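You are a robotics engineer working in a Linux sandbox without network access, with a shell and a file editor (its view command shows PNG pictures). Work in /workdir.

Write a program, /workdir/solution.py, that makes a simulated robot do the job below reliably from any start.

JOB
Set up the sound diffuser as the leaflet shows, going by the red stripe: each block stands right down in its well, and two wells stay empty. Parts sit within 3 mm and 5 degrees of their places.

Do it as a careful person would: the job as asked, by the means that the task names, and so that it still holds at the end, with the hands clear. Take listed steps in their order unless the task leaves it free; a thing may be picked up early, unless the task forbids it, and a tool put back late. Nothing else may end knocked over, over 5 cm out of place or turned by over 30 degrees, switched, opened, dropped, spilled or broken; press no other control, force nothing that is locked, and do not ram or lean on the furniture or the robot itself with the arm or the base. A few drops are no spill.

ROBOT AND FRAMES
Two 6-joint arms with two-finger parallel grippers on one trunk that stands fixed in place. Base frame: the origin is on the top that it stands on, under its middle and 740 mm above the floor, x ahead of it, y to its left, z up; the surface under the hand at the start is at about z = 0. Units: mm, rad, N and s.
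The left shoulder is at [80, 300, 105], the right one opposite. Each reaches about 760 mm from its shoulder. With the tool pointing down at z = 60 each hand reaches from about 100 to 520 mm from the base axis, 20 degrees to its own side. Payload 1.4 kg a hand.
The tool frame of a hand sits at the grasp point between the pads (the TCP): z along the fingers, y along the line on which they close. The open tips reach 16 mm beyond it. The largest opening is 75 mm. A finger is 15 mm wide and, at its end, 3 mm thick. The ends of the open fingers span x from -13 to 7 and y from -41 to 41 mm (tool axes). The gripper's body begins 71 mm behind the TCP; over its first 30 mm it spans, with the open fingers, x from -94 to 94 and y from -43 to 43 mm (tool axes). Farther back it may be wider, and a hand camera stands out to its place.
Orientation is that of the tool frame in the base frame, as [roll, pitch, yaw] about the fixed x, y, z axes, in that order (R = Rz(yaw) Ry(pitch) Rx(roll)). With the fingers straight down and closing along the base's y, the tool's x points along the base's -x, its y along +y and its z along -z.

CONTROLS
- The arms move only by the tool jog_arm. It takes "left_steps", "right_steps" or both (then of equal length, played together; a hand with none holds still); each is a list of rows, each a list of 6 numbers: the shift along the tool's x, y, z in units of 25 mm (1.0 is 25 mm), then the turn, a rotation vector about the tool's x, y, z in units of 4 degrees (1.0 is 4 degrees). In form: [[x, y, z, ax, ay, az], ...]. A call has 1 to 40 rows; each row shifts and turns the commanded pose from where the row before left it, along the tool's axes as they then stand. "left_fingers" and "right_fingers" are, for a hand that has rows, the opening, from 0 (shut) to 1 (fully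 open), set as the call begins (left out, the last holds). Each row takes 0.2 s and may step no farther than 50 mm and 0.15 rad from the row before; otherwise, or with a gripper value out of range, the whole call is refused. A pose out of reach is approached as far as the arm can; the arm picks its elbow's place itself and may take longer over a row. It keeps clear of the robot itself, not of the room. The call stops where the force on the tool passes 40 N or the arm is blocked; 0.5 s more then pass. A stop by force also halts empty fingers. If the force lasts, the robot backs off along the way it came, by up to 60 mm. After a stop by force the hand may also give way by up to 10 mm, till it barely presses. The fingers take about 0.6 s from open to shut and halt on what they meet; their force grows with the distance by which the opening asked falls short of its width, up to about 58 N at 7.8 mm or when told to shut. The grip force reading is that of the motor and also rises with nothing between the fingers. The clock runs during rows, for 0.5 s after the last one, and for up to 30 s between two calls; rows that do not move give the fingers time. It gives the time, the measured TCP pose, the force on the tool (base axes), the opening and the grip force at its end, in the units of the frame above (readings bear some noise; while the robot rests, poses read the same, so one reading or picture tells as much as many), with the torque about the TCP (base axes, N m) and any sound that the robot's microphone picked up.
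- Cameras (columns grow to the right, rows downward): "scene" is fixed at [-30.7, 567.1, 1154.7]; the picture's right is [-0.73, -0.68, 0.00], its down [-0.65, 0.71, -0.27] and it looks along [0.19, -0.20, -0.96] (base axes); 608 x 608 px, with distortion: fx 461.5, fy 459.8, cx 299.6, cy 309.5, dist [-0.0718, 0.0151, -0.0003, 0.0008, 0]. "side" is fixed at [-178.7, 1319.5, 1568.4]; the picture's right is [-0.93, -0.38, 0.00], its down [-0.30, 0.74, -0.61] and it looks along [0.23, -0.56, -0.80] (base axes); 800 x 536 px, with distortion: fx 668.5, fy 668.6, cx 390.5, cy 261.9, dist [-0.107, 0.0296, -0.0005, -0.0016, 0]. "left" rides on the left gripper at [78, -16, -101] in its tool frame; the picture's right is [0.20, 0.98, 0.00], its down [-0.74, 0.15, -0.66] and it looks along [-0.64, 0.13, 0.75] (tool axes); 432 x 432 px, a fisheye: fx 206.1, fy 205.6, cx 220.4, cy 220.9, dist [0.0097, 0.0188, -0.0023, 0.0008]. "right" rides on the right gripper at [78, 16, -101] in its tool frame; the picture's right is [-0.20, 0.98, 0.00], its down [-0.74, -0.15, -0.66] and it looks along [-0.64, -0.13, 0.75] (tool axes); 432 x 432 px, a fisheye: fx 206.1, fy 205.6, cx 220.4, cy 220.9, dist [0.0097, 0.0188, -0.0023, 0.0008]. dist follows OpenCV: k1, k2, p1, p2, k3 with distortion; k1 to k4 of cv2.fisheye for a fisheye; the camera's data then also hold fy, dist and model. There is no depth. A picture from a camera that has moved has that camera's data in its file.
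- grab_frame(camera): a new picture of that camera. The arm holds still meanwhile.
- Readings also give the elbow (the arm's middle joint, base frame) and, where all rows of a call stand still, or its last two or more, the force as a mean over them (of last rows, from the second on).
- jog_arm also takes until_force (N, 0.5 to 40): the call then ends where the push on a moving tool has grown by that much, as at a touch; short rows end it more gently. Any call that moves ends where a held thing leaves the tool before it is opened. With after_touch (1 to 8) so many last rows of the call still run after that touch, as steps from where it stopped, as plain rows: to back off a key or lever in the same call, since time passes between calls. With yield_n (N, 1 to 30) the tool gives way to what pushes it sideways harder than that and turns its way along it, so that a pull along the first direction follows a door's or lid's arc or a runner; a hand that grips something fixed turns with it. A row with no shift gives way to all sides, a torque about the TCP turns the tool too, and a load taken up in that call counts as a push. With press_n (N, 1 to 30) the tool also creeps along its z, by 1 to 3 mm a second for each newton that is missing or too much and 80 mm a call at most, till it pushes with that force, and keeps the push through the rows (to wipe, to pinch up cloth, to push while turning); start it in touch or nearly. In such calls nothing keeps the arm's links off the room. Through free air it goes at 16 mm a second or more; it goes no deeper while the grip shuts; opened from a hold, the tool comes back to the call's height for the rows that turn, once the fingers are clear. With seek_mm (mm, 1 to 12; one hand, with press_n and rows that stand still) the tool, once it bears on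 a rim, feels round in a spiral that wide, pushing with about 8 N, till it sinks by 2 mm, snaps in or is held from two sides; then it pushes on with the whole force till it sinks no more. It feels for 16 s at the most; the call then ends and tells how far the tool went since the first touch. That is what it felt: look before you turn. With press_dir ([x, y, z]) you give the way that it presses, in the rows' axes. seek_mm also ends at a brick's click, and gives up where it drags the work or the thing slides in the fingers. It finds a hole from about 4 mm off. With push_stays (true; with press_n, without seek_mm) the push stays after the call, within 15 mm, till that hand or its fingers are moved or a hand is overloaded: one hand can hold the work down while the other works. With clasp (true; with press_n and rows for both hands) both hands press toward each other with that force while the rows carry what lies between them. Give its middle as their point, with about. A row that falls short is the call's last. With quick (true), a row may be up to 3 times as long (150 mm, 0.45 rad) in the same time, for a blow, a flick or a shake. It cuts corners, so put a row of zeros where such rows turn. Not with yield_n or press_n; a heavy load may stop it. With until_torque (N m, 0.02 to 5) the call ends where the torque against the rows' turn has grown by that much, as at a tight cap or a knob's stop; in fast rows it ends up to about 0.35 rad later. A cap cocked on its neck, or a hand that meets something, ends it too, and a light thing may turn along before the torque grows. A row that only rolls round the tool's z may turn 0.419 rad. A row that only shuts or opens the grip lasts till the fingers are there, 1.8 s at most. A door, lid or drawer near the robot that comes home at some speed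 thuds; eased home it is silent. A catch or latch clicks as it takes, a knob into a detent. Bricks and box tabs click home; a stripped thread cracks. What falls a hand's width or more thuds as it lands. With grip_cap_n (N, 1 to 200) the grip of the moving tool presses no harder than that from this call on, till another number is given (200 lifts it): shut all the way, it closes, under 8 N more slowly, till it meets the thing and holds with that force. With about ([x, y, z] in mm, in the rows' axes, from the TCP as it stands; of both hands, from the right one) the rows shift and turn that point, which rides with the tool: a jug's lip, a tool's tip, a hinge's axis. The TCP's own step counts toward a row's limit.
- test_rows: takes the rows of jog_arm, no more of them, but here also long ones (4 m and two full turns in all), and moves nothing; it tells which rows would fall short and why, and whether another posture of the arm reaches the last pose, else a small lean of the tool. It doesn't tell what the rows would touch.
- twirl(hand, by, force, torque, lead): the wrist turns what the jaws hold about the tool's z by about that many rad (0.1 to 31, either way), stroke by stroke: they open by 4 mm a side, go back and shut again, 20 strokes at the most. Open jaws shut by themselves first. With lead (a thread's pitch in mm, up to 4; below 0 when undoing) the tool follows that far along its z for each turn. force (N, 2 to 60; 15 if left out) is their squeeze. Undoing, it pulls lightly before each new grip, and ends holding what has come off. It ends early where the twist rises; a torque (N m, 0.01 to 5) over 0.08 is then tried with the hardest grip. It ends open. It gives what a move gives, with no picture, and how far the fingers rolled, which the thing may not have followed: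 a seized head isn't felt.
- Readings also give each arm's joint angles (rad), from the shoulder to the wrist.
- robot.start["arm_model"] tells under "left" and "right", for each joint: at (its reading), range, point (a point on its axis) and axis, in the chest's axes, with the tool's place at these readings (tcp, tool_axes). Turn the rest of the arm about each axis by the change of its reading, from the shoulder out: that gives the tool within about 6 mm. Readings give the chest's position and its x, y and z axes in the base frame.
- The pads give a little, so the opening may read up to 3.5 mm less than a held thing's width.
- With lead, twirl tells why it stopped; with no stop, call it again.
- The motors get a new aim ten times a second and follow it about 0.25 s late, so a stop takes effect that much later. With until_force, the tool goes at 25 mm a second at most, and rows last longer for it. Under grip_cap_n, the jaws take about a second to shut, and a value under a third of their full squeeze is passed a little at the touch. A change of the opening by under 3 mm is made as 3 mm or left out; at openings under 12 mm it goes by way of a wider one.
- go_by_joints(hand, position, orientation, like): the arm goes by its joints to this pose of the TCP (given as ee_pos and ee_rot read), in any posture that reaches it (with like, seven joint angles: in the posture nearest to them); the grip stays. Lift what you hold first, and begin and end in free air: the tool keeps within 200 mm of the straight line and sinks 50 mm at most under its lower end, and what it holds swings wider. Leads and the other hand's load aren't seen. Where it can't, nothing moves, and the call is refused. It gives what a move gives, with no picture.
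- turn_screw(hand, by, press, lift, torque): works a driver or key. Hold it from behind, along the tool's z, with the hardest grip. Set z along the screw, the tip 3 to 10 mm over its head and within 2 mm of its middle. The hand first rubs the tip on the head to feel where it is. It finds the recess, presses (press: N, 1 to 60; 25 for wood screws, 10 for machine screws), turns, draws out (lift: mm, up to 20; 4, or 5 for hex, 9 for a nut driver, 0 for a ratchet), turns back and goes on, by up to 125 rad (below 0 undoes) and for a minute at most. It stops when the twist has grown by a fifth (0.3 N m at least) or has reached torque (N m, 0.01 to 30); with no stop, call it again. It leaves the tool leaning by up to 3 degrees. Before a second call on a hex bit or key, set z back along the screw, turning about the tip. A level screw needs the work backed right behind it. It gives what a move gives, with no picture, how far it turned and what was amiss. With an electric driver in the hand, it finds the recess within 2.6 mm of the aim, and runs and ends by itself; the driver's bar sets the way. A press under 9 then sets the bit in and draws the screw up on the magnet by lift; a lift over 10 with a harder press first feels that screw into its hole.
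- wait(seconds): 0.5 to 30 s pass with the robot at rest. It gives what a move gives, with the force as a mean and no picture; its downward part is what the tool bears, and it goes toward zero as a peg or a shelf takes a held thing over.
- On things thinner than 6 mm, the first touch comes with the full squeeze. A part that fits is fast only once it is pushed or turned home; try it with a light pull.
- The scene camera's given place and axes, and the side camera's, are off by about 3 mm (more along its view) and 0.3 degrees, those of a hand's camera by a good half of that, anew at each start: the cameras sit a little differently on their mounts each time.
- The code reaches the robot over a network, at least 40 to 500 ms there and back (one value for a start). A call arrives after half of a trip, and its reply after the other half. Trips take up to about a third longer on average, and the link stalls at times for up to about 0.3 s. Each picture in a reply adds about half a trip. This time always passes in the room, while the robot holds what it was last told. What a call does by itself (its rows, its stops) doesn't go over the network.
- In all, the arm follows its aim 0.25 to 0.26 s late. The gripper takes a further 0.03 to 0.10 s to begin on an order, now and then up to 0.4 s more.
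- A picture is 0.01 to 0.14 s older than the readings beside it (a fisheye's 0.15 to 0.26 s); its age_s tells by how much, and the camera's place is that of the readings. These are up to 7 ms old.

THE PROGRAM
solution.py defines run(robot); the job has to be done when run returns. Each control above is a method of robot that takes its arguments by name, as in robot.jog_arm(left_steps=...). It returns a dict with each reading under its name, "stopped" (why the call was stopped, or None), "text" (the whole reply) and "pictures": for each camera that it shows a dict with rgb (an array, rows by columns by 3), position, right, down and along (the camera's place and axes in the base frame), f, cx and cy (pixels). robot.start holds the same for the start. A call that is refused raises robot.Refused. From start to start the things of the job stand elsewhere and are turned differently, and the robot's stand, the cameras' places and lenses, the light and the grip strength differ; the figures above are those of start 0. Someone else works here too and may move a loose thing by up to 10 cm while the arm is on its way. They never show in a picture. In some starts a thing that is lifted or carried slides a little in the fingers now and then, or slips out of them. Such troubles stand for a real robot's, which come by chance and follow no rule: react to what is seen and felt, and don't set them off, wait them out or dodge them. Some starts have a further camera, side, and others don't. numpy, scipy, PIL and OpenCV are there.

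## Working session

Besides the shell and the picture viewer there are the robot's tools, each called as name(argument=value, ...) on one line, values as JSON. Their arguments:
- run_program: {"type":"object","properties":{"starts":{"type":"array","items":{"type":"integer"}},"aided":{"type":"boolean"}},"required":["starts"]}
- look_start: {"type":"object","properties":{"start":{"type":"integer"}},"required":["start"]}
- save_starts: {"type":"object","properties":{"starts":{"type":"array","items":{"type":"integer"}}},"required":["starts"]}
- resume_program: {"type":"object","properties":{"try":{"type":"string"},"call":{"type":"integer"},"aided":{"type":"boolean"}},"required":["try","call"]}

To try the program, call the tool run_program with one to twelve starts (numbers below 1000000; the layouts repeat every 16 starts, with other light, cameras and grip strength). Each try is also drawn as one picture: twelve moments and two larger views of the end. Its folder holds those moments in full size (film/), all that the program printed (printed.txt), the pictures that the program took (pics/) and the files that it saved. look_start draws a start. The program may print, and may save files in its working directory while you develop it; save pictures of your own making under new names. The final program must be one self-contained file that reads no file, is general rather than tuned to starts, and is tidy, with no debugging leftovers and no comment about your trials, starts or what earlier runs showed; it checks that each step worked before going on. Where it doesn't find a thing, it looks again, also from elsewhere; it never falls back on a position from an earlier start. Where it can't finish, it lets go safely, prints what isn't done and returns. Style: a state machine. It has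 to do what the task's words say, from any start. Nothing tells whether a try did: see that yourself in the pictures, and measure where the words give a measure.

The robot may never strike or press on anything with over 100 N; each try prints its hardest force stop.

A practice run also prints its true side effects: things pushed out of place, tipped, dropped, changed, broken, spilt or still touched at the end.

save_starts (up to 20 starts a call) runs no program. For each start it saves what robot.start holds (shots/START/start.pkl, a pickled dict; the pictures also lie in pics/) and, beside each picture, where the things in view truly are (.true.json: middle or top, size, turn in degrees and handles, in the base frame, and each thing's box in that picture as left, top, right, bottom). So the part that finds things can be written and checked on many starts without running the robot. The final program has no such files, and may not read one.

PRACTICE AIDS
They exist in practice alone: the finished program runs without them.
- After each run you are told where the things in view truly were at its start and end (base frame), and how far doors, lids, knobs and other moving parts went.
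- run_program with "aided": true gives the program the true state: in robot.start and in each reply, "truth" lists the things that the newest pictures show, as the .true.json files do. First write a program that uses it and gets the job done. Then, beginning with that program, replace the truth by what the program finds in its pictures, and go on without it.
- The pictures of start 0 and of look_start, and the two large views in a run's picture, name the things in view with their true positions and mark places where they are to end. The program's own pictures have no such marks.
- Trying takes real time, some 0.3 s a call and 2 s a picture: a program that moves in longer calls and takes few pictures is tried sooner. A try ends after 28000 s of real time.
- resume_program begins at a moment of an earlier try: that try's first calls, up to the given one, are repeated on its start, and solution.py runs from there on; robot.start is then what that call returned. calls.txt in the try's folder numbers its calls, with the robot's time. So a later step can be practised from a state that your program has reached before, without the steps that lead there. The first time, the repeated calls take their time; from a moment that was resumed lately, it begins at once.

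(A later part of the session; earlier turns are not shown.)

```bash
cd /workdir && cat src/p0*.py src/p1*.py
```

```text
"""Sets up the sound diffuser as its leaflet shows.

The left hand reads the plan from the leaflet, calibrates its own joints on the
frame's grid and then sets the blocks in the leaflet's order, short ones first.
Every grasp and every insertion is guided and checked by fitting box models of
the things to the pictures. The job itself is the state machine at the end.

Units: mm, rad, N. Poses are 4 x 4 matrices in the base frame.
"""
import collections
import functools
import itertools

import cv2
import numpy as np
from scipy import ndimage
from scipy.optimize import linear_sum_assignment
from scipy.spatial.transform import Rotation

DEG = np.pi / 180

# The kit. The frame's x axis points away from its red stripe, its y axis to the left.
SIDE = 36.0
LENGTH = {"white": 45.0, "orange": 70.0, "teal": 95.0, "brown": 120.0}
ORDER = sorted(LENGTH, key=LENGTH.get)
ROWS, COLS, EMPTY_WELLS, TRAYS = 4, 5, 2, 2
PITCH, WALL = 41.2, 3.7
PLATE_Z, FLOOR_Z, RIM_Z = 24.0, 25.0, 39.0
FRAME_HALF = (105.0, 125.0)
STRIPE_X, STRIPE_HALF = -96.0, (6.6, 104.0)
TRAY_HALF, TRAY_FLOOR_Z, TRAY_RIM_Z = (64.0, 163.0), 5.0, 13.0
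PANEL_HALF = (51.0, 61.0)  # the leaflet's view from above, in the frame's axes
SHEET_MIDDLE, SHEET_HALF = (86.0, 128.0), (149.0, 210.0)  # the sheet, from that panel's middle
WORK_AREA = ((-150.0, 700.0), (-450.0, 950.0))
UNKNOWN_HEIGHT = 125.0  # allowed for things that haven't been measured

# Each material in neutral light (RGB): facing up, facing sideways, and how much its hue varies.
PAINT = {
    "table": ((150, 157, 138), (105, 110, 93), 0.04),
    "wood": ((150, 127, 90), (85, 67, 42), 0.045),
    "slate": ((76, 74, 72), (45, 44, 43), 0.05),
    "red": ((170, 60, 55), (110, 36, 32), 0.18),
    "white": ((222, 221, 219), (138, 130, 115), 0.045),
    "orange": ((208, 144, 80), (120, 68, 29), 0.08),
    "teal": ((80, 152, 151), (41, 79, 71), 0.14),
    "brown": ((116, 88, 72), (61, 43, 31), 0.045),
}
MATERIALS = list(PAINT)


# ---------------------------------------------------------------- geometry

def turn(vector):
    return Rotation.from_rotvec(vector).as_matrix()


def turn_of(matrix):
    return Rotation.from_matrix(matrix).as_rotvec()


def pose(position=(0, 0, 0), axes=None):
    out = np.eye(4)
    out[:3, 3] = position
    if axes is not None:
        out[:3, :3] = axes
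    return out


def level_pose(x, y, z, yaw):
    return pose((x, y, z), turn((0, 0, yaw)))


def inverse(T):
    return pose(-T[:3, :3].T @ T[:3, 3], T[:3, :3].T)


def apply(T, points):
    return np.asarray(points, float) @ T[:3, :3].T + T[:3, 3]


def shifted(T, offset):
    return pose(T[:3, 3] + offset, T[:3, :3])


def nudged(T, twist):
    """T shifted by twist[:3] and turned about its own origin by twist[3:] (base axes)."""
    return pose(T[:3, 3] + twist[:3], turn(twist[3:]) @ T[:3, :3])


def twist_between(A, B):
    return np.r_[B[:3, 3] - A[:3, 3], turn_of(B[:3, :3] @ A[:3, :3].T)]


def yaw_of(T):
    return np.arctan2(T[1, 0], T[0, 0])


def tilt_of(T):
    return np.arccos(min(1.0, abs(T[2, 2])))


def wrap(angle, period=2 * np.pi):
    return (angle + period / 2) % period - period / 2


def norm(vectors):
    return np.linalg.norm(vectors, axis=-1)


def spread(across, up, tilt, yaw):
    """Covariance of a twist, from its deviations in mm and degrees."""
    return np.diag(np.square([across, across, up, tilt * DEG, tilt * DEG, yaw * DEG]))


CORNERS = np.array(list(itertools.product((-1.0, 1.0), repeat=3)))
QUARTER_TURNS = np.array([pose(axes=turn((0, 0, k * np.pi / 2))) for k in range(4)])
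LYING = pose(axes=turn((0, np.pi / 2, 0)))
SYMMETRIES = np.vstack([QUARTER_TURNS, pose(axes=turn((np.pi, 0, 0))) @ QUARTER_TURNS])


class Body:
    """A rigid thing made of boxes, each given as (pose in the thing, half size, material)."""

    def __init__(self, kind, place, parts, bulk=None):
        self.kind, self.pose, self.parts = kind, place, parts
        self.bulk = bulk or parts  # fewer boxes that fill the same room
        self.trust, self.seen_close = 0.0, False

    @property
    def centre(self):
        return self.pose[:3, 3]

    def at(self, place):
        return Body(self.kind, place, self.parts, self.bulk)

    def boxes(self):
        return [(self.pose @ local, half, material) for local, half, material in self.parts]

    def corners(self):
        return np.vstack([apply(T, CORNERS * half) for T, half, _ in self.boxes()])

    def offset(self, other):
        """How far the corners lie from those of the same thing in another pose, at most."""
        return norm(self.corners()[:, None] - other.corners()).min(1).max()

    def distance(self, points):
        """How far points lie outside the thing; below zero inside it."""
        nearest = np.inf
        for local, half, _ in self.bulk:
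            beyond = np.abs(apply(inverse(self.pose @ local), points)) - half
            nearest = np.minimum(nearest, norm(np.maximum(beyond, 0))
                                 + np.minimum(beyond.max(-1), 0))
        return nearest

    def skin(self):
        """Points all over the thing's first box."""
        T, half, _ = self.boxes()[0]
        return apply(T, box_skin(-half, half, 9))


def box_skin(low, high, spacing):
    ticks = [np.linspace(a, b, int(np.ceil((b - a) / spacing)) + 1) for a, b in zip(low, high)]
    grid = np.stack(np.meshgrid(*ticks), -1).reshape(-1, 3)
    return grid[((grid == low) | (grid == high)).any(1)]


def slab(x, y, half_x, half_y, low, high, material):
    return pose((x, y, (low + high) / 2)), np.array([half_x, half_y, (high - low) / 2]), material


def make_block(kind, place):
    half = LENGTH[kind] / 2
    return Body(kind, place, [slab(0, 0, SIDE / 2, SIDE / 2, -half, half, kind)])


def foot_of(block):
    return apply(block.pose, (0, 0, -LENGTH[block.kind] / 2))


def make_frame(place):
    parts = [slab(0, 0, *FRAME_HALF, 0, PLATE_Z, "slate"),
             slab(STRIPE_X, 0, *STRIPE_HALF, PLATE_Z, PLATE_Z + 0.4, "red")]
    eaves = RIM_Z - WALL / 2
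    walls = [level_pose((i - ROWS / 2) * PITCH, 0, 0, np.pi / 2) for i in range(ROWS + 1)]
    walls += [level_pose(0, (j - COLS / 2) * PITCH, 0, 0) for j in range(COLS + 1)]
    for wall, wells in zip(walls, [COLS] * (ROWS + 1) + [ROWS] * (COLS + 1)):
        half = (wells * PITCH + WALL) / 2
        local, size, _ = slab(0, 0, half, WALL / 2, PLATE_Z, eaves, "wood")
        ridge = pose((0, 0, eaves), turn((np.pi / 4, 0, 0)))
        parts += [(wall @ local, size, "wood"),
                  (wall @ ridge, np.array([half, WALL / 8 ** 0.5, WALL / 8 ** 0.5]), "wood")]
    grid = slab(0, 0, (ROWS * PITCH + WALL) / 2, (COLS * PITCH + WALL) / 2, 0, RIM_Z, "wood")
    return Body("frame", place, parts, [parts[0], grid])


def make_tray(place):
    x, y = TRAY_HALF
    parts = [slab(0, 0, x, y, 0, TRAY_FLOOR_Z, "wood")]
    for side in (-1, 1):
        parts += [slab(side * (x - 2), 0, 2, y, TRAY_FLOOR_Z, TRAY_RIM_Z, "wood"),
                  slab(0, side * (y - 2), x, 2, TRAY_FLOOR_Z, TRAY_RIM_Z, "wood")]
    return Body("tray", place, parts)


def make_leaflet(panel):
    sheet, with_stand = (slab(*SHEET_MIDDLE, *SHEET_HALF, back, 0, "white") for back in (-4, -40))
    return Body("leaflet", panel, [sheet], [with_stand])


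UNKNOWN = Body("unknown", pose(), [slab(0, 0, 2000, 2000, 0, UNKNOWN_HEIGHT, "table")])


def well_pose(well, z):
    """Pose over a well in the frame. Row 0 lies at the stripe, column 0 at the left."""
    row, col = well
    return pose(((row - (ROWS - 1) / 2) * PITCH, ((COLS - 1) / 2 - col) * PITCH, z))


# ---------------------------------------------------------------- pictures

# One finger as seen from the hand camera (tool frame, y from the pad), and the gripper's body.
FINGER_HULL = np.array([(8, -1, 15), (8, 3, 15), (0, -1, 15), (8, 20, -36), (7, 23, -64),
                        (8, 0, -66), (-60, 0, -50), (-60, 20, -66)], float)
PALM_HULL = np.array(list(itertools.product((-94.0, 8.0), (-46.0, 46.0), (-150.0, -66.0))))


class View:
    """A picture with its camera."""

    def __init__(self, picture):
        self.rgb = np.asarray(picture["rgb"], np.float32)
        self.focal = np.array([picture["f"], picture.get("fy", picture["f"])], float)
        self.middle = np.array([picture["cx"], picture["cy"]], float)
        self.dist = np.r_[np.asarray(picture.get("dist", ()), float), np.zeros(5)]
        self.fisheye = picture.get("model") == "fisheye"
        axes = np.array([picture["right"], picture["down"], picture["along"]], float).T
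        self.pose = pose(picture["position"], Rotation.from_matrix(axes).as_matrix())
        self.light = np.ones(3)
        self.usable = np.ones(self.rgb.shape[:2], np.uint8)
        if self.fisheye:
            self.usable[norm(self.pixels() - self.middle) > 1.13 * self.focal[0]] = 0

    def pixels(self, step=1):
        rows, cols = self.usable.shape
        return np.stack(np.meshgrid(np.arange(0.0, cols, step), np.arange(0.0, rows, step)), -1)

    def _stretch(self, angle):
        k, square = self.dist, angle * angle
        return 1 + square * (k[0] + square * (k[1] + square * (k[2] + square * k[3])))

    def _distort(self, flat):
        k, a, b = self.dist, flat[..., 0], flat[..., 1]
        square = np.minimum(a * a + b * b, 2.0)
        radial = 1 + square * (k[0] + square * (k[1] + square * k[4]))
        return np.stack([a * radial + 2 * k[2] * a * b + k[3] * (square + 2 * a * a),
                         b * radial + 2 * k[3] * a * b + k[2] * (square + 2 * b * b)], -1)

    def project(self, points):
        local = (np.asarray(points, float) - self.pose[:3, 3]) @ self.pose[:3, :3]
        if self.fisheye:
            off = norm(local[..., :2]) + 1e-9
            angle = np.arctan2(off, local[..., 2])
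            flat = local[..., :2] * (angle * self._stretch(angle) / off)[..., None]
        else:
            flat = self._distort(local[..., :2] / np.maximum(local[..., 2:], 1.0))
        return flat * self.focal + self.middle

    def rays(self, pixels):
        seen = (np.asarray(pixels, float) - self.middle) / self.focal
        if self.fisheye:
            angle = radius = norm(seen) + 1e-9
            for _ in range(6):
                angle = radius / self._stretch(np.minimum(angle, 1.5))
            local = np.concatenate([seen * (np.sin(angle) / radius)[..., None],
                                    np.cos(angle)[..., None]], -1)
        else:
            flat = seen
            for _ in range(6):
                flat = flat + seen - self._distort(flat)
            local = np.concatenate([flat, np.ones_like(flat[..., :1])], -1)
            local /= norm(local)[..., None]
        return local @ self.pose[:3, :3].T

    def on_level(self, pixels, z):
        """Where the rays through these pixels meet the level plane at height z."""
        rays, eye = self.rays(pixels), self.pose[:3, 3]
        return eye + rays * (z - eye[2]) / np.minimum(rays[..., 2:], -1e-3)

    def shows(self, pixels):
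        return sample(self.usable, pixels, cv2.INTER_NEAREST) > 0

    def mask_hull(self, points, margin):
        """Marks the picture as unusable where the convex hull of these points covers it."""
        share = np.linspace(0, 1, 5)[:, None]
        cover = np.zeros_like(self.usable)
        for a, b, c in itertools.combinations(points, 3):
            outline = np.vstack([p + share * (q - p) for p, q in ((a, b), (b, c), (c, a))])
            cv2.fillPoly(cover, [np.rint(self.project(outline)).astype(np.int32)], 1)
        self.usable[cv2.dilate(cover, np.ones((2 * margin + 1,) * 2, np.uint8)) > 0] = 0

    def mask_balls(self, balls):
        for ball in balls:
            radius = ball[3] * self.focal[0] / norm(ball[:3] - self.pose[:3, 3])
            column, row = np.clip(self.project(ball[:3]), -9999, 9999)
            cv2.circle(self.usable, (int(column), int(row)), int(radius + 2), 0, -1)

    def mask_gripper(self, tool, opening):
        self.mask_hull(apply(tool, PALM_HULL), 2)
        for side in (-1, 1):
            self.mask_hull(apply(tool, (FINGER_HULL + (0, opening / 2, 0)) * (1, side, 1)), 2)

    def measure_light(self, bodies):
        """Takes brightness and colour cast from the bare table."""
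        scene, pixels = Scene(bodies), self.pixels(4)
        ground = self.on_level(pixels, 0)
        bare = (scene.owner[scene.render(self, 4)] == -1) & self.shows(pixels)
        bare &= (np.abs(ground[..., :2] - np.mean(WORK_AREA, 1)) < (250, 450)).all(-1)
        seen = self.rgb[::4, ::4][bare]
        if len(seen) > 100:
            hue = np.log((seen[:, ::2] + 8) / (seen[:, 1:2] + 8))
            off = norm(hue - np.median(hue, 0))
            self.light = np.median(seen[off <= np.median(off)], 0) / PAINT["table"][0]

    def chances(self):
        """How well each material, facing up or sideways, explains each pixel (rows, cols, m, 2)."""
        def traits(rgb):
            logs = np.log(rgb + 3)
            return np.stack([logs[..., 0] - logs[..., 1], logs[..., 2] - logs[..., 1],
                             np.log(rgb.mean(-1) + 3)], -1)

        seen = traits(cv2.GaussianBlur(self.rgb, (0, 0), 0.7))
        out = np.zeros(seen.shape[:2] + (len(PAINT), 2), np.float32)
        for m, (top, side, hue) in enumerate(PAINT.values()):
            for k, (rgb, width, shade) in enumerate([(top, (hue, 1.3 * hue, 0.12), 0.2),
                                                     (side, (1.3 * hue, 1.9 * hue, 0.2), 0.32)]):
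                for step in (-2, -1, 0, 1, 2):
                    lit = np.minimum(rgb * self.light * np.exp(shade * step), 255)
                    off = (seen - np.float32(traits(lit))) / np.float32(width)
                    out[..., m, k] += (np.exp(-0.5 * np.einsum("rcn,rcn->rc", off, off))
                                       * np.float32(0.5 * np.exp(-0.7 * step ** 2) / np.prod(width)))
        return out * (self.usable / (out.sum(3).max(2) + 0.5))[..., None, None]

    def chance_of(self, material):
        return self.chances[:, :, MATERIALS.index(material)].sum(2)

    def mask_room(self):
        """Leaves only the table and what stands on it; returns the table's outline."""
        bare = ndimage.binary_opening(self.chance_of("table") > 0.5, iterations=2)
        labels = ndimage.label(ndimage.binary_dilation(bare, iterations=4))[0]
        top = np.argwhere(labels == np.bincount(labels[bare], minlength=1).argmax())[:, ::-1]
        hull = cv2.convexHull(top.astype(np.int32))[:, 0]
        self.usable &= cv2.fillConvexPoly(np.zeros_like(self.usable), hull, 1)
        self.chances *= self.usable[..., None, None]
        return self.on_level(hull, 0)


def sample(image, pixels, how=cv2.INTER_LINEAR):
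    flat = np.asarray(pixels, np.float32).reshape(-1, 2)
    padded = np.zeros((len(flat) // 1000 + 1, 1000, 2), np.float32)
    padded.reshape(-1, 2)[:len(flat)] = np.clip(flat, -9, 9999)
    values = cv2.remap(image, padded, None, how).reshape(-1, *image.shape[2:])[:len(flat)]
    return values.reshape(np.shape(pixels)[:-1] + image.shape[2:])


class Scene:
    """The faces of some bodies, for ray casting. The last two are the table and the unknown."""

    def __init__(self, bodies):
        self.boxes = [box for body in bodies for box in body.boxes()]
        owners = [i for i, body in enumerate(bodies) for _ in body.parts]
        materials = [MATERIALS.index(material) for _, _, material in self.boxes]
        self.owner = np.r_[np.repeat(owners, 6), -1, -2].astype(int)
        self.material = np.r_[np.repeat(materials, 6), 0, 0].astype(int)
        self.normal = np.vstack([np.vstack([T[:3, :3].T, -T[:3, :3].T]) for T, _, _ in self.boxes]
                                + [[(0, 0, 1), (0, 0, 1)]])

    def cast(self, eye, rays):
        """The face that each ray meets first, and how far off."""
        flat = rays.reshape(-1, 3).astype(np.float32)
        depth = eye[2] / np.maximum(-flat[:, 2], 1e-3) + 20
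        face = len(self.owner) - 1 - (flat[:, 2] < -0.25)
        for k, (T, half, _) in enumerate(self.boxes):
            towards = apply(T, CORNERS * half) - eye
            towards /= norm(towards)[:, None]
            axis = towards.mean(0) / norm(towards.mean(0))
            near = np.flatnonzero(flat @ axis.astype(np.float32) >= (towards @ axis).min() - 1e-5)
            local = T[:3, :3].T.astype(np.float32) @ flat[near].T
            slope = 1 / np.where(np.abs(local) < 1e-7, 1e-7, local)
            middle = (T[:3, :3].T @ (T[:3, 3] - eye)).astype(np.float32)[:, None] * slope
            width = half.astype(np.float32)[:, None] * np.abs(slope)
            entries = middle - width
            entry = entries.max(0)
            hit = np.flatnonzero((entry < (middle + width).min(0)) & (entry > 0)
                                 & (entry < depth[near] - 0.01))
            which = entries[:, hit].argmax(0)
            depth[near[hit]] = entry[hit]
            face[near[hit]] = 6 * k + which + 3 * (local[which, hit] > 0)
        return face.reshape(rays.shape[:-1]), depth.reshape(rays.shape[:-1])

    def render(self, view, step):
        return self.cast(view.pose[:3, 3], view.rays(view.pixels(step)))[0]

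    def colours(self, view, learn):
        """The colour of every face: as painted or, with learn, as the picture shows it."""
        upward = np.clip(1.3 * self.normal[:, 2:], 0, 1)
        paint = np.array([looks[:2] for looks in PAINT.values()])[self.material]
        colours = (upward * paint[:, 0] + (1 - upward) * paint[:, 1]) * view.light
        if learn:
            faces = self.render(view, 2)
            inner = ndimage.minimum_filter(faces, 3) == ndimage.maximum_filter(faces, 3)
            inner &= view.usable[::2, ::2] > 0
            faces, seen = faces[inner], view.rgb[::2, ::2][inner]
            for face in np.flatnonzero(np.bincount(faces, minlength=1) >= 5):
                colours[face] = np.median(seen[faces == face], 0)
        return np.minimum(colours, 255).astype(np.float32)


# ---------------------------------------------------------------- fitting models to edges

PROFILE_STEP = 0.5
PROFILE_HALF = 7


def box_edges(T, half, eye):
    """The edges of a box that face the eye; of a thin rod or a low wall only the telling ones."""
    local_eye = apply(inverse(T), eye)
    for axis in range(3):
        a, b = (axis + 1) % 3, (axis + 2) % 3
        if half[axis] < 5:
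            continue
        for sign_a, sign_b in itertools.product((-1, 1), repeat=2):
            if sign_a * local_eye[a] < half[a] and sign_b * local_eye[b] < half[b]:
                continue
            middle = T[:3, a] * sign_a * half[a] + T[:3, b] * sign_b * half[b]
            if max(half[a], half[b]) < 2 and middle[2] < 1:
                continue
            if half.min() < 2 and half[2] > 2 and middle[2] > 1:
                continue
            if half[2] < 1 and middle[2] < 0:
                continue
            yield T[:3, 3] + middle + np.outer((-1, 1), T[:3, axis] * half[axis])


class Edges:
    """Points on the visible edges of bodies.

    For each, match holds how well the picture fits the expected profile across the edge when
    that is shifted by each of shifts (pixels).
    """

    def __init__(self, view, bodies, others, reach):
        scene, eye = Scene(list(bodies) + list(others)), view.pose[:3, 3]
        points, along, owner = self._candidates(view, bodies, 5.0 if view.fisheye else 2.5)
        pixel = view.project(points)
        tangent = view.project(points + along) - pixel
        normal = tangent[:, ::-1] * (1, -1) / (norm(tangent)[:, None] + 1e-9)
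        distance = norm(points - eye)
        keep = scene.cast(eye, (points - eye) / distance[:, None])[1] > distance - 0.6
        for side in (-1, 0, 1):
            keep &= view.shows(pixel + normal * side * PROFILE_HALF * PROFILE_STEP)
        self.points, self.owner = points[keep], owner[keep]
        self.pixel, self.normal = pixel[keep], normal[keep]
        self.gradient = np.stack([((view.project(self.points + step) - self.pixel)
                                   * self.normal).sum(1) for step in np.eye(3)], 1)
        steps = int(reach / PROFILE_STEP)
        self.shifts = np.arange(-steps, steps + 1) * PROFILE_STEP
        self.match = np.zeros((len(self.points), len(self.shifts)))
        self.contrast = np.zeros(len(self.points))
        if len(self.points):
            self._correlate(view, scene, reach <= 6, steps)

    @staticmethod
    def _candidates(view, bodies, spacing):
        eye = view.pose[:3, 3]
        points, along, owner = [np.zeros((0, 3))], [np.zeros((0, 3))], []
        for index, body in enumerate(bodies):
            for T, half, _ in body.boxes():
                for start, end in box_edges(T, half, eye):
                    length = norm(np.diff(view.project([start, end]), axis=0))[0]
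                    count = int(min(length, 400) / spacing)
                    share = (np.arange(count)[:, None] + 0.75) / (count + 0.5)
                    points.append(start + share * (end - start))
                    along.append(np.tile((end - start) / norm(end - start), (count, 1)))
                    owner += [index] * count
        return np.vstack(points), np.vstack(along), np.array(owner, int)

    def _across(self, offsets):
        return self.pixel[:, None] + self.normal[:, None] * offsets[None, :, None]

    def _correlate(self, view, scene, learn, steps):
        fine = np.arange(-2 * PROFILE_HALF - 4, 2 * PROFILE_HALF + 4) + 0.5
        faces = scene.cast(view.pose[:3, 3], view.rays(self._across(fine * PROFILE_STEP / 2)))[0]
        model = ndimage.gaussian_filter1d(scene.colours(view, learn)[faces], 3.2, 1, mode="nearest")
        model = (model[:, 3:-3:2] + model[:, 4:-2:2]) / 2
        model -= model.mean(1, keepdims=True)
        size = model.shape[1]
        pixels = self._across(np.arange(-steps - PROFILE_HALF, steps + PROFILE_HALF + 1)
                              * PROFILE_STEP)
        slide = np.lib.stride_tricks.sliding_window_view
        seen = slide(sample(view.rgb, pixels), size, 1)
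        seen = seen - seen.mean(3, keepdims=True)
        model_power = np.square(model).sum((1, 2))[:, None]
        floor = np.maximum(0.015 * model_power, 3 * size * 1.5)
        seen_power = np.square(seen).sum((2, 3)) + floor
        match = np.einsum("nscl,nlc->ns", seen, model) / np.sqrt(seen_power * model_power + 1e-6)
        self.contrast = np.sqrt(model_power[:, 0] / (3 * size))
        self.match = match * slide(view.shows(pixels), size, 1).all(2)
        self.match[self.contrast < 2] = 0

    def join(self, other):
        for name in ("points", "owner", "pixel", "normal", "gradient", "match", "contrast"):
            setattr(self, name, np.concatenate([getattr(self, name), getattr(other, name)]))
        return self

    def jacobian(self, origin):
        """Shift of each point across its edge for a twist about origin."""
        return np.hstack([self.gradient, np.cross(self.points - origin, self.gradient)])

    def support(self, shifts, slack):
        """Summed match for each row of candidate shifts, each allowed to be off by slack."""
        score = np.clip((self.match - 0.6) / 0.35, 0, 1) ** 2
        score = ndimage.maximum_filter1d(score, 2 * int(slack / PROFILE_STEP) + 1, 1)
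        score = np.pad(score, ((0, 0), (1, 1)))
        index = np.rint((shifts - self.shifts[0]) / PROFILE_STEP).astype(int) + 1
        return score[np.arange(len(score)), np.clip(index, 0, score.shape[1] - 1)].sum(-1)

    def nearest(self, expected, width):
        """The best matching shift near the expected one, with a weight from 0 to 1."""
        left, middle, right = self.match[:, :-2], self.match[:, 1:-1], self.match[:, 2:]
        shifts = self.shifts[1:-1]
        merit = middle - 0.05 * np.square((shifts - expected[:, None]) / width)
        merit[(middle < left) | (middle <= right) | (middle < 0.6)] = -np.inf
        at = np.arange(len(merit)), merit.argmax(1)
        bend = np.minimum(left[at] - 2 * middle[at] + right[at], -1e-6)
        found = shifts[at[1]] + PROFILE_STEP * np.clip((left[at] - right[at]) / (2 * bend), -1, 1)
        weight = np.clip((middle[at] - 0.6) / 0.3, 0, 1) * np.isfinite(merit[at])
        return found, weight * np.clip(1 - np.square((found - expected) / (2.5 * width)), 0, 1) ** 2


class Fit:
    """Moves bodies and the camera, within their spreads, till the edges lie on the picture's.

    loose pairs each body to be matched with the covariance of its pose (None if it is known);
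    others only hide things. Afterwards share and count tell how much of each body's edges
    was found.
    """

    EDGE_NOISE = 0.9

    def __init__(self, views, loose, others, reaches, search, camera=None):
        self.views, self.others = views, others
        self.bodies = [body for body, _ in loose]
        self.free = [(thing, thing.pose, cov) for thing, cov in [(views[0], camera)] + loose
                     if cov is not None]
        for number, reach in enumerate(reaches):
            self._improve(reach, search if number == 0 else 0)

    def _improve(self, reach, search):
        edges = functools.reduce(Edges.join, (Edges(view, self.bodies, self.others, reach)
                                              for view in self.views))
        size = 6 * len(self.free)
        J, prior, moved = np.zeros((len(edges.points), size)), np.zeros((size, size)), np.zeros(size)
        for k, (thing, start, cov) in enumerate(self.free):
            part = slice(6 * k, 6 * k + 6)
            sign = -1 if thing in self.views else (edges.owner == self.bodies.index(thing))[:, None]
            J[:, part] = sign * edges.jacobian(thing.pose[:3, 3])
            prior[part, part] = np.linalg.inv(cov)
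            moved[part] = twist_between(start, thing.pose)
        step = np.zeros(size)
        if search:
            step[:6] = self._search(edges, J[:, :6], self.free[0][2], search)
        for width in np.geomspace(2.0 if search else reach / 2, 0.7, 8):
            found, weight = edges.nearest(J @ step, width)
            weighted = J.T * weight / max(self.EDGE_NOISE, width) ** 2
            step = np.linalg.solve(weighted @ J + prior, weighted @ found - prior @ moved)
        for k, (thing, _, _) in enumerate(self.free):
            thing.pose = nudged(thing.pose, step[6 * k:6 * k + 6])
        self.edges, self.error = edges, found - J @ step
        self.good = (weight > 0.2) & (np.abs(self.error) < 1.0)

    @staticmethod
    def _search(edges, J, cov, tries):
        """The twist with the most support, by rounds of ever narrower random guesses."""
        random, root = np.random.default_rng(0), np.linalg.cholesky(cov)
        best = np.zeros((1, 6))
        for scale, slack, kept in ((1.2, 2.0, 40), (0.4, 1.5, 20), (0.15, 1.0, 10), (0.06, 0.5, 1)):
            guesses = best[random.integers(len(best), size=tries)]
            guesses = np.vstack([best, guesses + scale * random.standard_normal((tries, 6))])
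            merit = edges.support(guesses @ (J @ root).T, slack) - 0.3 * np.square(guesses).sum(1)
            best = guesses[np.argsort(-merit)[:kept]]
        return root @ best[0]

    def _of(self, body):
        clear = self.edges.contrast >= 3
        return clear if body is None else clear & (self.edges.owner == self.bodies.index(body))

    def count(self, body=None):
        return int(self.good[self._of(body)].sum())

    def share(self, body=None):
        return self.count(body) / max(1, self._of(body).sum())

    def merit(self, body, enough=15):
        return self.share(body) * min(1.0, self.count(body) / enough)
```

```bash
cd /workdir && cat src/p2*.py src/p3*.py
```

```text
# ---------------------------------------------------------------- finding things

MAP_CELL = 3.0
MAP_X, MAP_Y = np.meshgrid(*(np.arange(*span, MAP_CELL) for span in WORK_AREA), indexing="ij")


def to_map(view, image, z=0.0):
    """An image that goes with a view, laid out on the level plane at height z."""
    pixels = view.project(np.stack([MAP_X, MAP_Y, np.full_like(MAP_X, z)], -1))
    return sample(image.astype(np.float32), pixels)


def map_cells(points):
    return ((np.asarray(points)[..., :2] - np.min(WORK_AREA, 1)) / MAP_CELL)[..., ::-1]


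def find_rectangles(view, z, layers, yaws, least, apart):
    """Level poses at height z where a pattern of rectangles fits, the best first.

    layers lists (picture of chances, [(x, half x, half y, weight), ...]).
    """
    maps = [to_map(view, image, z) for image, _ in layers]
    size = max(np.hypot(abs(x) + a, b) for _, pattern in layers for x, a, b, _ in pattern)
    ticks = np.arange(-int(size / MAP_CELL), int(size / MAP_CELL) + 1) * MAP_CELL
    offsets = np.add.outer(ticks, 1j * ticks)
    scores = np.zeros((len(yaws),) + MAP_X.shape, np.float32)
    for score, yaw in zip(scores, yaws):
        local = offsets * np.exp(-1j * yaw)
        for plan, (_, pattern) in zip(maps, layers):
            kernel = np.zeros(local.shape, np.float32)
            for x, half_x, half_y, weight in pattern:
                inside = (np.abs(local.real - x) <= half_x) & (np.abs(local.imag) <= half_y)
                kernel += weight * inside / inside.sum()
            score += cv2.filter2D(plan, -1, kernel, borderType=cv2.BORDER_CONSTANT)
    best, found = scores.max(0), []
    while best.max() > least and len(found) < 14:
        at = np.unravel_index(best.argmax(), best.shape)
        found.append(level_pose(MAP_X[at], MAP_Y[at], z, yaws[scores[:, at[0], at[1]].argmax()]))
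        best[np.hypot(MAP_X - MAP_X[at], MAP_Y - MAP_Y[at]) < apart] = -1
    return found


def find_frame(view, seated, others):
    """The frame, by its red stripe and its grid. seated lists its blocks in its own axes."""
    def matched(place, reach):
        filled = Body("frame", place, make_frame(place).parts + [b.boxes()[0] for b in seated])
        fit = Fit([view], [(filled, spread(6, 0.01, 0.01, 2))], others, reaches=(reach, 3, 3),
                  search=500)
        return fit.merit(filled, 150), filled.pose

    layers = [(view.chance_of("red"), [(STRIPE_X, *STRIPE_HALF, 1.0)]),
              (view.chance_of("slate") - view.chance_of("table"), [(0, *FRAME_HALF, 0.8)])]
    guesses = find_rectangles(view, PLATE_Z, layers, np.arange(0, 360, 3) * DEG, 0.25, 25)[:7]
    share, place = max((matched(shifted(guess, (0, 0, -PLATE_Z)), 20 if view.fisheye else 8)
                        for guess in guesses), key=lambda match: match[0], default=(0, None))
    while share > 0.5:
        rival = max((matched(place @ quarter @ pose((PITCH, 0, 0)) @ quarter.T, 3)
                     for quarter in QUARTER_TURNS), key=lambda match: match[0])
        if rival[0] < share + 0.02:
            return make_frame(place) if rival[0] < share - 0.07 else None
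        share, place = rival
    return None


def find_trays(view, frame):
    """The wooden trays, as patches of their size with bare table round them."""
    x, y = TRAY_HALF
    layers = [(view.chance_of("wood") - view.chance_of("slate"), [(0, x, y, 2.0)]),
              (view.chance_of("table"), [(0, x, y, -4.5), (0, x + 15, y + 15, 4.0)])]
    places = find_rectangles(view, TRAY_RIM_Z, layers, np.arange(0, 180, 2) * DEG, 0.8, 200)
    return [make_tray(shifted(place, (0, 0, -TRAY_RIM_Z))) for place in places
            if frame.distance(place[:3, 3]) > x / 2][:TRAYS]


def support_height(point, bodies):
    """The height of the tray or table under a point."""
    over = [body for body in bodies if body.kind == "tray"
            and body.distance(np.r_[point[:2], 2.0]) < 0]
    return TRAY_FLOOR_Z if over else 0.0


def at_rest(block, bodies):
    """The pose in which a block rests flat on the tray or table; None if it is far from that."""
    up = max(np.vstack([block.pose[:3, :3].T, -block.pose[:3, :3].T]), key=lambda axis: axis[2])
    level = block.at(nudged(block.pose, np.r_[0, 0, 0, np.cross(up, (0, 0, 1))]))
    drop = level.corners()[:, 2].min() - support_height(block.centre, bodies)
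    flat = up[2] > np.cos(3 * DEG) and abs(drop) < 7
    return shifted(level.pose, (0, 0, -drop)) if flat else None


def colour_evidence(views, block, others):
    """How well the block's colour fills its outline and stops there, and how much of it shows."""
    colours, showing = np.transpose([colour_in_view(view, block, others) for view in views])
    return np.average(colours, weights=showing + 1e-6), showing.max()


def colour_in_view(view, block, others):
    corners = view.project(block.corners())
    border = 0.25 * np.ptp(corners, axis=0)
    low = np.clip(corners.min(0) - border, -100, 900)
    high = np.clip(corners.max(0) + border, -100, 900)
    pixels = np.stack(np.meshgrid(*(np.linspace(a, b, 44) for a, b in zip(low, high))), -1)
    eye, rays, usable = view.pose[:3, 3], view.rays(pixels), view.shows(pixels)
    own, behind = Scene([block]), Scene(others)
    (face, depth), (other_face, other_depth) = own.cast(eye, rays), behind.cast(eye, rays)
    covered = own.owner[face] == 0
    seen = covered & (depth < other_depth) & usable
    if seen.sum() < 10:
        return 0.0, 0.0
    column, row = np.rint(np.clip(pixels, 0, np.array(view.usable.shape[::-1]) - 1)).astype(int).T
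    chances = view.chances[row.T, column.T]
    top, side = np.moveaxis(chances[:, :, MATERIALS.index(block.kind)], -1, 0)
    backdrop = np.take_along_axis(chances.sum(3), behind.material[other_face][..., None], 2)[..., 0]
    fill = np.where(own.normal[face, 2] > 0.6, top + 0.6 * side, side + 0.7 * top)[seen].mean()
    around = ndimage.binary_dilation(covered, iterations=6) & usable
    around &= ~ndimage.binary_dilation(covered, iterations=2)
    spill = np.maximum(top + side - backdrop, 0)[around].sum()
    return float(fill - spill / max(1, around.sum())), seen.sum() / covered.sum()


def overlap(block, others):
    skin = np.vstack([block.skin(), block.centre])
    return max([0.0] + [-body.distance(skin).min() for body in others
                        if body.kind != "tray" and norm(body.centre - block.centre) < 450])


def standing_guesses(view, kind, known):
    top, side = np.moveaxis(view.chances[:, :, MATERIALS.index(kind)], -1, 0)
    scene = Scene([body for body in known if body.kind in (kind, "leaflet")])
    taken = (scene.owner[scene.render(view, 2)] >= 0).astype(np.uint8)
    tops = (top + 0.25 * side) * (cv2.resize(taken, top.shape[::-1]) == 0)
    pattern = [(0, SIDE / 2, SIDE / 2, 1.4), (0, SIDE / 2 + 9, SIDE / 2 + 9, -1.0)]
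    yaws = np.arange(0, 90, 15) * DEG
    for face in find_rectangles(view, LENGTH[kind] + 3, [(tops, pattern)], yaws, 0.25, 25):
        z = support_height(face[:3, 3], known) + LENGTH[kind] / 2
        yield make_block(kind, level_pose(*face[:2, 3], z, yaw_of(face)))


def match_block(views, block, others, doubt):
    """Fits a block to the views; returns how far that can be trusted, zero if it isn't there."""
    fit = Fit(views, [(block, doubt)], others, (16 if views[0].fisheye else 6.5, 3, 2), 400)
    colour, showing = colour_evidence(views, block, others)
    trust = colour + fit.merit(block)
    return trust if min(colour, showing + 0.1, fit.share()) > 0.35 and trust > 1.1 else 0.0


def gripped(place):
    """The nearest pose (tool frame) that a block can have between the shut fingers."""
    return pose(place[:3, 3] * (1, 0, 1), turn((0, np.arctan2(place[0, 2], place[2, 2]), 0)))


def match_load(view, held, tool, others):
    """The held block (tool frame) as the view has it, allowing for ever wider slides.

    A wider slide is believed only if it fits clearly better.
    """
    axes, best = np.kron(np.eye(2), tool[:3, :3]), None
    for slide in (0.8, 4, 12):
        load, reach = held.at(tool @ gripped(held.pose)), 2 + 3 * slide
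        doubt = np.diag(np.square([slide, 0.6, slide, 0.3 * DEG, 1.3 * slide * DEG, 0.5 * DEG]))
        fit = Fit([view], [(load, axes @ doubt @ axes.T)], others, reaches=(reach, 3, 2),
                  search=int(60 * reach))
        trust = fit.merit(load) + colour_evidence([view], load, others)[0]
        if best is None or trust > best.trust + 0.1:
            best = held.at(inverse(tool) @ load.pose)
            best.trust = trust
    return best


def find_standing(view, known):
    """Blocks that stand beside the known things, on the table or a tray."""
    guesses = [guess for kind in ORDER for guess in standing_guesses(view, kind, known)
               if overlap(guess, known) < 12]
    likely, found = [], []
    for guess in guesses:
        if overlap(guess, likely) < 6 and colour_evidence([view], guess, known)[0] > 0.3:
            likely.append(guess)
    for block in guesses:
        others = known + [other for other in likely
                          if other is not block and overlap(block, [other]) == 0]
        if colour_evidence([view], block, others)[0] > 0.15:
            block.trust = match_block([view], block, others, spread(3.5, 1.5, 0.3, 12))
    for block in sorted(guesses, key=lambda guess: -guess.trust):
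        if block.trust and overlap(block, known + found) < 6:
            found.append(block)
    return found


class Table:
    """The table's top and the clutter on it, as an obstacle.

    How tall the clutter is isn't known, so it counts as something to shun, but never as a touch.
    """

    def __init__(self, view, close_views, known):
        self.view = view
        outline = np.rint(map_cells(view.mask_room())).astype(np.int32)
        self.top = cv2.fillConvexPoly(np.zeros(MAP_X.shape, np.uint8), outline, 1)
        self.bare = np.any([to_map(v, ndimage.median_filter(v.chance_of("table"), 3)) > 0.4
                            for v in [view] + close_views], 0)
        self.note_clutter(known)

    def note_clutter(self, known):
        """Takes all for clutter that is neither bare table nor one of the known things."""
        scene = Scene(known)
        explained = to_map(self.view, scene.owner[scene.render(self.view, 1)] >= 0) > 0.5
        clutter = ~(self.bare | ndimage.binary_dilation(explained, iterations=3))
        bulky = ndimage.binary_opening(clutter & (to_map(self.view, self.view.usable) > 0.5),
                                       iterations=3)
        self.free_room, self.hand_room = (
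            np.float32(MAP_CELL * ndimage.distance_transform_edt(~m)) for m in (clutter, bulky))

    def bears(self, points):
        return sample(self.top, map_cells(points)) > 0

    def room_at(self, point):
        """How far from a point the table is seen to be free of clutter."""
        return sample(self.free_room * self.top, map_cells(point))

    def corners(self):
        return UNKNOWN.corners()

    def distance(self, points):
        aside = sample(self.hand_room, map_cells(points))
        return np.maximum(np.maximum(aside, UNKNOWN.distance(points)), 6)


class StrayColour:
    """Where some views have a block's colour although no known thing accounts for it."""

    def __init__(self, views, kind, known, table):
        self.views, self.kind, self.known, self.table = views, kind, known, table
        self.solids = [Body(body.kind, body.pose, body.bulk[:1]) for body in known]
        self.maps = [self._map(view) for view in views]
        half = make_block(kind, pose()).parts[0][1]
        points, normals = [], []
        for normal in np.vstack([np.eye(3), -np.eye(3)]):
            inset = (half - 4.5) * (normal == 0)
            points.append(box_skin(half * normal - inset, half * normal + inset, 10))
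            normals.append(np.tile(normal, (len(points[-1]), 1)))
        self.points, self.normals = np.vstack(points), np.vstack(normals)

    def _map(self, view):
        """For each pixel, how much it speaks for such a block, and how far off the known lies."""
        scene, pixels = Scene(self.known), view.pixels()
        faces, depth = scene.cast(view.pose[:3, 3], view.rays(pixels))
        expected = np.take_along_axis(view.chances.sum(3), scene.material[faces][..., None], 2)
        printed = [k for k, body in enumerate(self.known) if body.kind == "leaflet"]
        motley = np.isin(scene.owner[faces], printed) | ~self.table.bears(view.on_level(pixels, 0))
        gain = view.chance_of(self.kind) - np.maximum(expected[..., 0], np.where(motley, 1, 0.3))
        return np.dstack([gain * view.usable, depth]).astype(np.float32)

    def spots(self):
        """Points near which such a block may be, the likeliest first."""
        peaks, spots = [], []
        for view, (gain, depth) in zip(self.views, (np.moveaxis(m, 2, 0) for m in self.maps)):
            size = 2 * int(SIDE / 2 * view.focal[0] / view.pose[2, 3]) + 1
            blurred = cv2.blur(np.maximum(gain, 0), (size, size))
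            for row, col in np.argwhere((blurred == ndimage.maximum_filter(blurred, 2 * size))
                                        & (blurred > 0.2)):
                ray = view.rays((col, row))
                peaks.append((-blurred[row, col], *view.pose[:3, 3] + ray * (depth[row, col] - 30)))
        for _, *spot in sorted(peaks):
            if all(norm(other - spot) > 55 for other in spots):
                spots.append(np.array(spot))
        return spots

    def _cover(self, centres, turns, near):
        """How much stray colour a block covers in each pose, less how deep it sinks into things."""
        axes = turns.as_matrix().transpose(0, 2, 1)
        points, normals = centres[:, None] + self.points @ axes, self.normals @ axes
        gaps = np.min([points[..., 2]] + [body.distance(points) for body in near], 0)
        total = 0.004 * np.minimum(gaps.min(1) + 1, 0)
        for view, stray in zip(self.views, self.maps):
            gain, depth = np.moveaxis(sample(stray, view.project(points)), 2, 0)
            sight = view.pose[:3, 3] - points
            facing = np.maximum((normals * sight).sum(2), 0) / norm(sight)
            total += (gain * facing * (norm(sight) < depth + 2)).mean(1) / len(self.views)
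        return total

    def guesses(self, spot):
        """The standing, lying and leaning blocks near a spot that cover the colour best."""
        random, count = np.random.default_rng(0), 160
        near = [body for body in self.solids if body.distance(spot) < 110]
        for first, tilt in ((0, 0), (90, 0), (90, 0.3), (45, 1.5)):
            centres, turns = spot[None], Rotation.from_rotvec([(0, first * DEG, 0)])
            for scale, kept in zip(np.geomspace(1, 0.06, 10), np.geomspace(30, 3, 10).astype(int)):
                parents = np.arange(count) % len(centres)
                steps = scale * random.standard_normal((count, 6))
                steps[:len(centres)] = 0
                centres = centres[parents] + 18 * steps[:, :3]
                turns = Rotation.from_rotvec(steps[:, 3:] * (tilt, tilt, 1.2)) * turns[parents]
                cover = self._cover(centres, turns, near)
                best = np.argsort(-cover)[:kept]
                centres, turns = centres[best], turns[best]
            if cover.max() > 0.015:
                yield make_block(self.kind, pose(centres[0], turns[0].as_matrix()))

    def block_near(self, spot):
        """The block near a spot, however it lies; None if its edges don't bear it out."""
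        found = []
        for block in self.guesses(spot):
            for doubt in (spread(4, 4, 8, 12), spread(2, 2, 3, 3)):
                block.trust = match_block(self.views, block, self.known, doubt)
            skin = block.skin()
            gap = min([skin[:, 2].min()] + [body.distance(skin).min() for body in self.known])
            if block.trust > 1.3 and gap < 12 and overlap(block, self.solids) < 6:
                found.append(block)
        return max(found, key=lambda block: block.trust, default=None)


# ---------------------------------------------------------------- reading the leaflet

PANEL_CORNERS = np.array([(1, 1), (1, -1), (-1, -1), (-1, 1)], np.float32)


def quadrilateral(points):
    """The corners, clockwise in the picture, of an outline that has four straight sides."""
    hull = cv2.convexHull(points.astype(np.float32))
    rough = cv2.approxPolyDP(hull, 0.04 * cv2.arcLength(hull, True), True)[:, 0]
    if len(rough) != 4:
        return None
    lines, on_side = [], np.zeros(len(points), bool)
    for a, b in zip(rough, np.roll(rough, -1, 0)):
        local = (points - a) @ (1, 1j) / ((b - a) @ (1, 1j))
        near = (np.abs(local.imag) < 0.08) & (np.abs(local.real - 0.5) < 0.4)
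        if near.sum() < 8:
            return None
        dx, dy, x, y = cv2.fitLine(points[near].astype(np.float32), cv2.DIST_HUBER, 0, 0.01,
                                   0.01)[:, 0]
        lines.append(np.array([dy, -dx, dx * y - dy * x], float))
        on_side |= np.abs(points @ lines[-1][:2] + lines[-1][2]) < 2
    corners = np.cross(np.roll(lines, 1, 0), lines)
    return (corners[:, :2] / corners[:, 2:]).astype(np.float32) if on_side.mean() > 0.8 else None


def dark_panels(view):
    """Poses in which the leaflet's view from above could be a dark patch of this picture."""
    grey = cv2.GaussianBlur(view.rgb.min(2), (0, 0), 0.6)
    paper = cv2.morphologyEx(grey, cv2.MORPH_CLOSE, np.ones((61, 61), np.uint8))
    lens = np.diag([view.focal[0], view.focal[0], 1.0])
    model = np.column_stack([PANEL_CORNERS * PANEL_HALF, np.zeros(4)])
    for level in (0.6, 0.72):
        dark = ndimage.binary_fill_holes(grey < level * paper).astype(np.uint8)
        dark = cv2.morphologyEx(dark, cv2.MORPH_OPEN, np.ones((7, 7), np.uint8))
        for outline in cv2.findContours(dark * view.usable, cv2.RETR_LIST,
                                        cv2.CHAIN_APPROX_NONE)[0]:
            if not 700 < cv2.contourArea(outline) < 30000:
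                continue
            rays = view.rays(outline[:, 0])
            axes = Rotation.align_vectors([rays.mean(0), view.pose[:3, 0]], [(0, 0, 1), (1, 0, 0)],
                                          weights=[1000, 1])[0].as_matrix()
            local = rays @ axes
            corners = quadrilateral(view.focal[0] * local[:, :2] / np.maximum(local[:, 2:], 0.1))
            for shift in range(0 if corners is None else 4):
                _, turns, places, misfits = cv2.solvePnPGeneric(
                    model, np.roll(corners, shift, 0), lens, None, flags=cv2.SOLVEPNP_IPPE)
                for vector, place, misfit in zip(turns, places, misfits):
                    if misfit < 1.0:
                        yield pose(view.pose[:3, 3], axes) @ pose(place[:, 0], turn(vector[:, 0]))


def panel_patch(view, panel, x, y, half_x, half_y):
    """The colours in a patch of the leaflet's view from above, given in the frame's measures."""
    patch = np.array(list(itertools.product(x + half_x * np.linspace(-1, 1, 5),
                                            y + half_y * np.linspace(-1, 1, 5), [0.0])))
    pixels = view.project(apply(panel, patch * PANEL_HALF[1] / FRAME_HALF[1]))
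    return np.where(view.shows(pixels)[:, None], sample(view.rgb, pixels), np.nan)


def printed_kind(colour):
    """Which block a printed colour (as a share of the paper's) stands for; None for no block."""
    red, green, blue = colour
    if red < 0.8 * green:
        return "teal"
    if blue > 0.55:
        return "white"
    if red > 0.5 and red > 1.6 * blue:
        return "orange"
    return "brown" if red > 1.17 * blue else None


def read_leaflet(view):
    """The plan {well: kind} and the leaflet, if the picture shows all of the view from above."""
    wells = list(itertools.product(range(ROWS), range(COLS)))
    for panel in dark_panels(view):
        leaflet = make_leaflet(panel)
        if abs(panel[2, 1]) > 0.1 or panel[2, 2] < 0.1 or abs(leaflet.corners()[:, 2].min()) > 25:
            continue
        paper = np.median(panel_patch(view, panel, 0, -FRAME_HALF[1] - 16, 70, 4), 0) + 1
        red, green, blue = np.median(panel_patch(view, panel, STRIPE_X, 0, 2, 70), 0) / paper
        cells = np.array([panel_patch(view, panel, *well_pose(well, 0)[:2, 3], 8, 8)
                          for well in wells]) / paper
        if red > 1.35 * max(green, blue) and cells.std(1).mean(1).max() < 0.07:
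            plan = {well: printed_kind(colour) for well, colour in zip(wells, np.median(cells, 1))}
            plan = {well: kind for well, kind in plan.items() if kind}
            if len(plan) == len(wells) - EMPTY_WELLS:
                return plan, leaflet
    return None, None

# ---------------------------------------------------------------- the arm's geometry

class Kinematics:
    """Forward and inverse kinematics of one arm, from the robot's own arm model."""

    JOINTS = [0, 1, 3, 4, 5, 6]
    HAND_MIDDLE = (-35, 0, -110)

    def __init__(self, start, hand):
        model = start["arm_model"][hand]
        chest = np.array(start["chest position"], float)
        self.at, self.limits, self.points, self.axes = (
            np.array(model[key], float)[self.JOINTS] for key in ("at", "range", "point", "axis"))
        self.points += chest
        self.axes /= norm(self.axes)[:, None]
        tool_axes = Rotation.from_matrix(np.array(model["tool_axes"], float).T).as_matrix()
        self.tool = pose(model["tcp"] + chest, tool_axes)
        self.base = self.points[0] * (1, 1, 0)
        cross = self.points[5] + self.axes[5] * ((self.points[4] - self.points[5]) @ self.axes[5])
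        self.cross = apply(inverse(self.tool), cross)
        self.heading = np.arctan2(*(cross - self.base)[1::-1])
        plane = np.array([np.cos(self.heading), np.sin(self.heading), 1j])
        self.shoulder = (self.points[1] - self.base) @ plane
        self.links = np.diff(np.vstack([self.points[1:4], cross]), axis=0) @ plane
        self.pitch = np.angle(self.axes[4] @ plane)
        self.skews = np.array([np.cross(np.eye(3), axis) for axis in self.axes])

    def frames(self, joints):
        """How each link has moved from the model's posture (..., 6, 4, 4)."""
        angles = (np.asarray(joints) - self.at)[..., None, None]
        axes = (np.eye(3) + np.sin(angles) * self.skews
                + (1 - np.cos(angles)) * (self.skews @ self.skews))
        out = np.zeros(axes.shape[:-2] + (4, 4))
        out[..., :3, :3], out[..., 3, 3] = axes, 1
        out[..., :3, 3] = self.points - (axes @ self.points[..., None])[..., 0]
        for k in range(1, 6):
            out[..., k, :, :] = out[..., k - 1, :, :] @ out[..., k, :, :]
        return out

    def forward(self, joints):
        return self.frames(joints)[..., 5, :, :] @ self.tool

    def inverse(self, T):
        """Joint angles for tool poses (..., 4, 4), elbow up; NaN where the arm is too short."""
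        axes = T[..., :3, :3] @ self.tool[:3, :3].T
        cross = T[..., :3, :3] @ self.cross + T[..., :3, 3] - self.base
        heading = np.arctan2(cross[..., 1], cross[..., 0])
        cos, sin = np.cos(heading), np.sin(heading)
        plane, normal = np.stack([cos, sin, 1j + 0 * cos], -1), np.stack([-sin, cos, 0 * cos], -1)
        roll_axis, mark = axes @ self.axes[5], axes @ self.axes[4]
        yaw_axis = np.cross(normal, roll_axis)
        pitch = wrap(self.pitch - np.angle((yaw_axis * plane).sum(-1)))
        reach = (cross * plane).sum(-1) - self.links[2] * np.exp(-1j * pitch) - self.shoulder
        upper, fore = np.abs(self.links[:2])
        with np.errstate(invalid="ignore"):
            lift = np.arccos((upper ** 2 + np.abs(reach) ** 2 - fore ** 2)
                             / (2 * upper * np.abs(reach)))
            elbow = upper * np.exp(1j * (np.angle(reach) + lift))
            first = -np.angle(elbow / self.links[0])
            second = -np.angle((reach - elbow) / self.links[1])
        return self.at + np.stack([
            wrap(heading - self.heading) * np.sign(self.axes[0, 2]),
            first, second - first, pitch - second,
            np.arcsin(self.axes[3] @ self.axes[5])
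            - np.arcsin(np.clip((normal * roll_axis).sum(-1), -1, 1)),
            np.arctan2((np.cross(yaw_axis, mark) * roll_axis).sum(-1), (yaw_axis * mark).sum(-1)),
        ], -1)

    def levers(self, joints):
        """The lever with which the hand's weight turns each joint."""
        frames = self.frames(joints)
        axes = (frames[..., :3, :3] @ self.axes[..., None])[..., 0]
        points = (frames[..., :3, :3] @ self.points[..., None])[..., 0] + frames[..., :3, 3]
        weight = (frames[..., 5:, :3, :] @ self.tool) @ (*self.HAND_MIDDLE, 1)
        return np.cross(weight - points, axes)[..., 2]

    def outline(self, joints):
        """Balls (middle, radius) that cover the arm."""
        frames = self.frames(joints)
        knots = [self.base] + [apply(frames[k], self.points[k]) for k in (1, 2, 3, 4)]
        knots += list(apply(frames[5] @ self.tool, [(-44, 0, -150), (-44, 0, -80), (-10, 0, -10),
                                                    (0, 0, -100), (82, -16, -105)]))
        radii = [55, 50, 65, 45, 55, 60, 85, 60, 25, 45]
        balls = np.column_stack([knots, radii])
        return np.vstack([np.linspace(a, b, 10) for a, b in zip(balls, balls[1:])])

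    def slack(self, joints):
        """How far the nearest joint is from its end."""
        room = np.minimum(joints - self.limits[:, 0], self.limits[:, 1] - joints).min(-1)
        return np.nan_to_num(room, nan=-1.0)


def tool_axes(heading, lean):
    """Fingers down, closing across the heading, their tips swung towards it by lean."""
    return turn((0, 0, heading)) @ turn((0, -lean, 0)) @ np.diag([-1.0, 1.0, -1.0])
```

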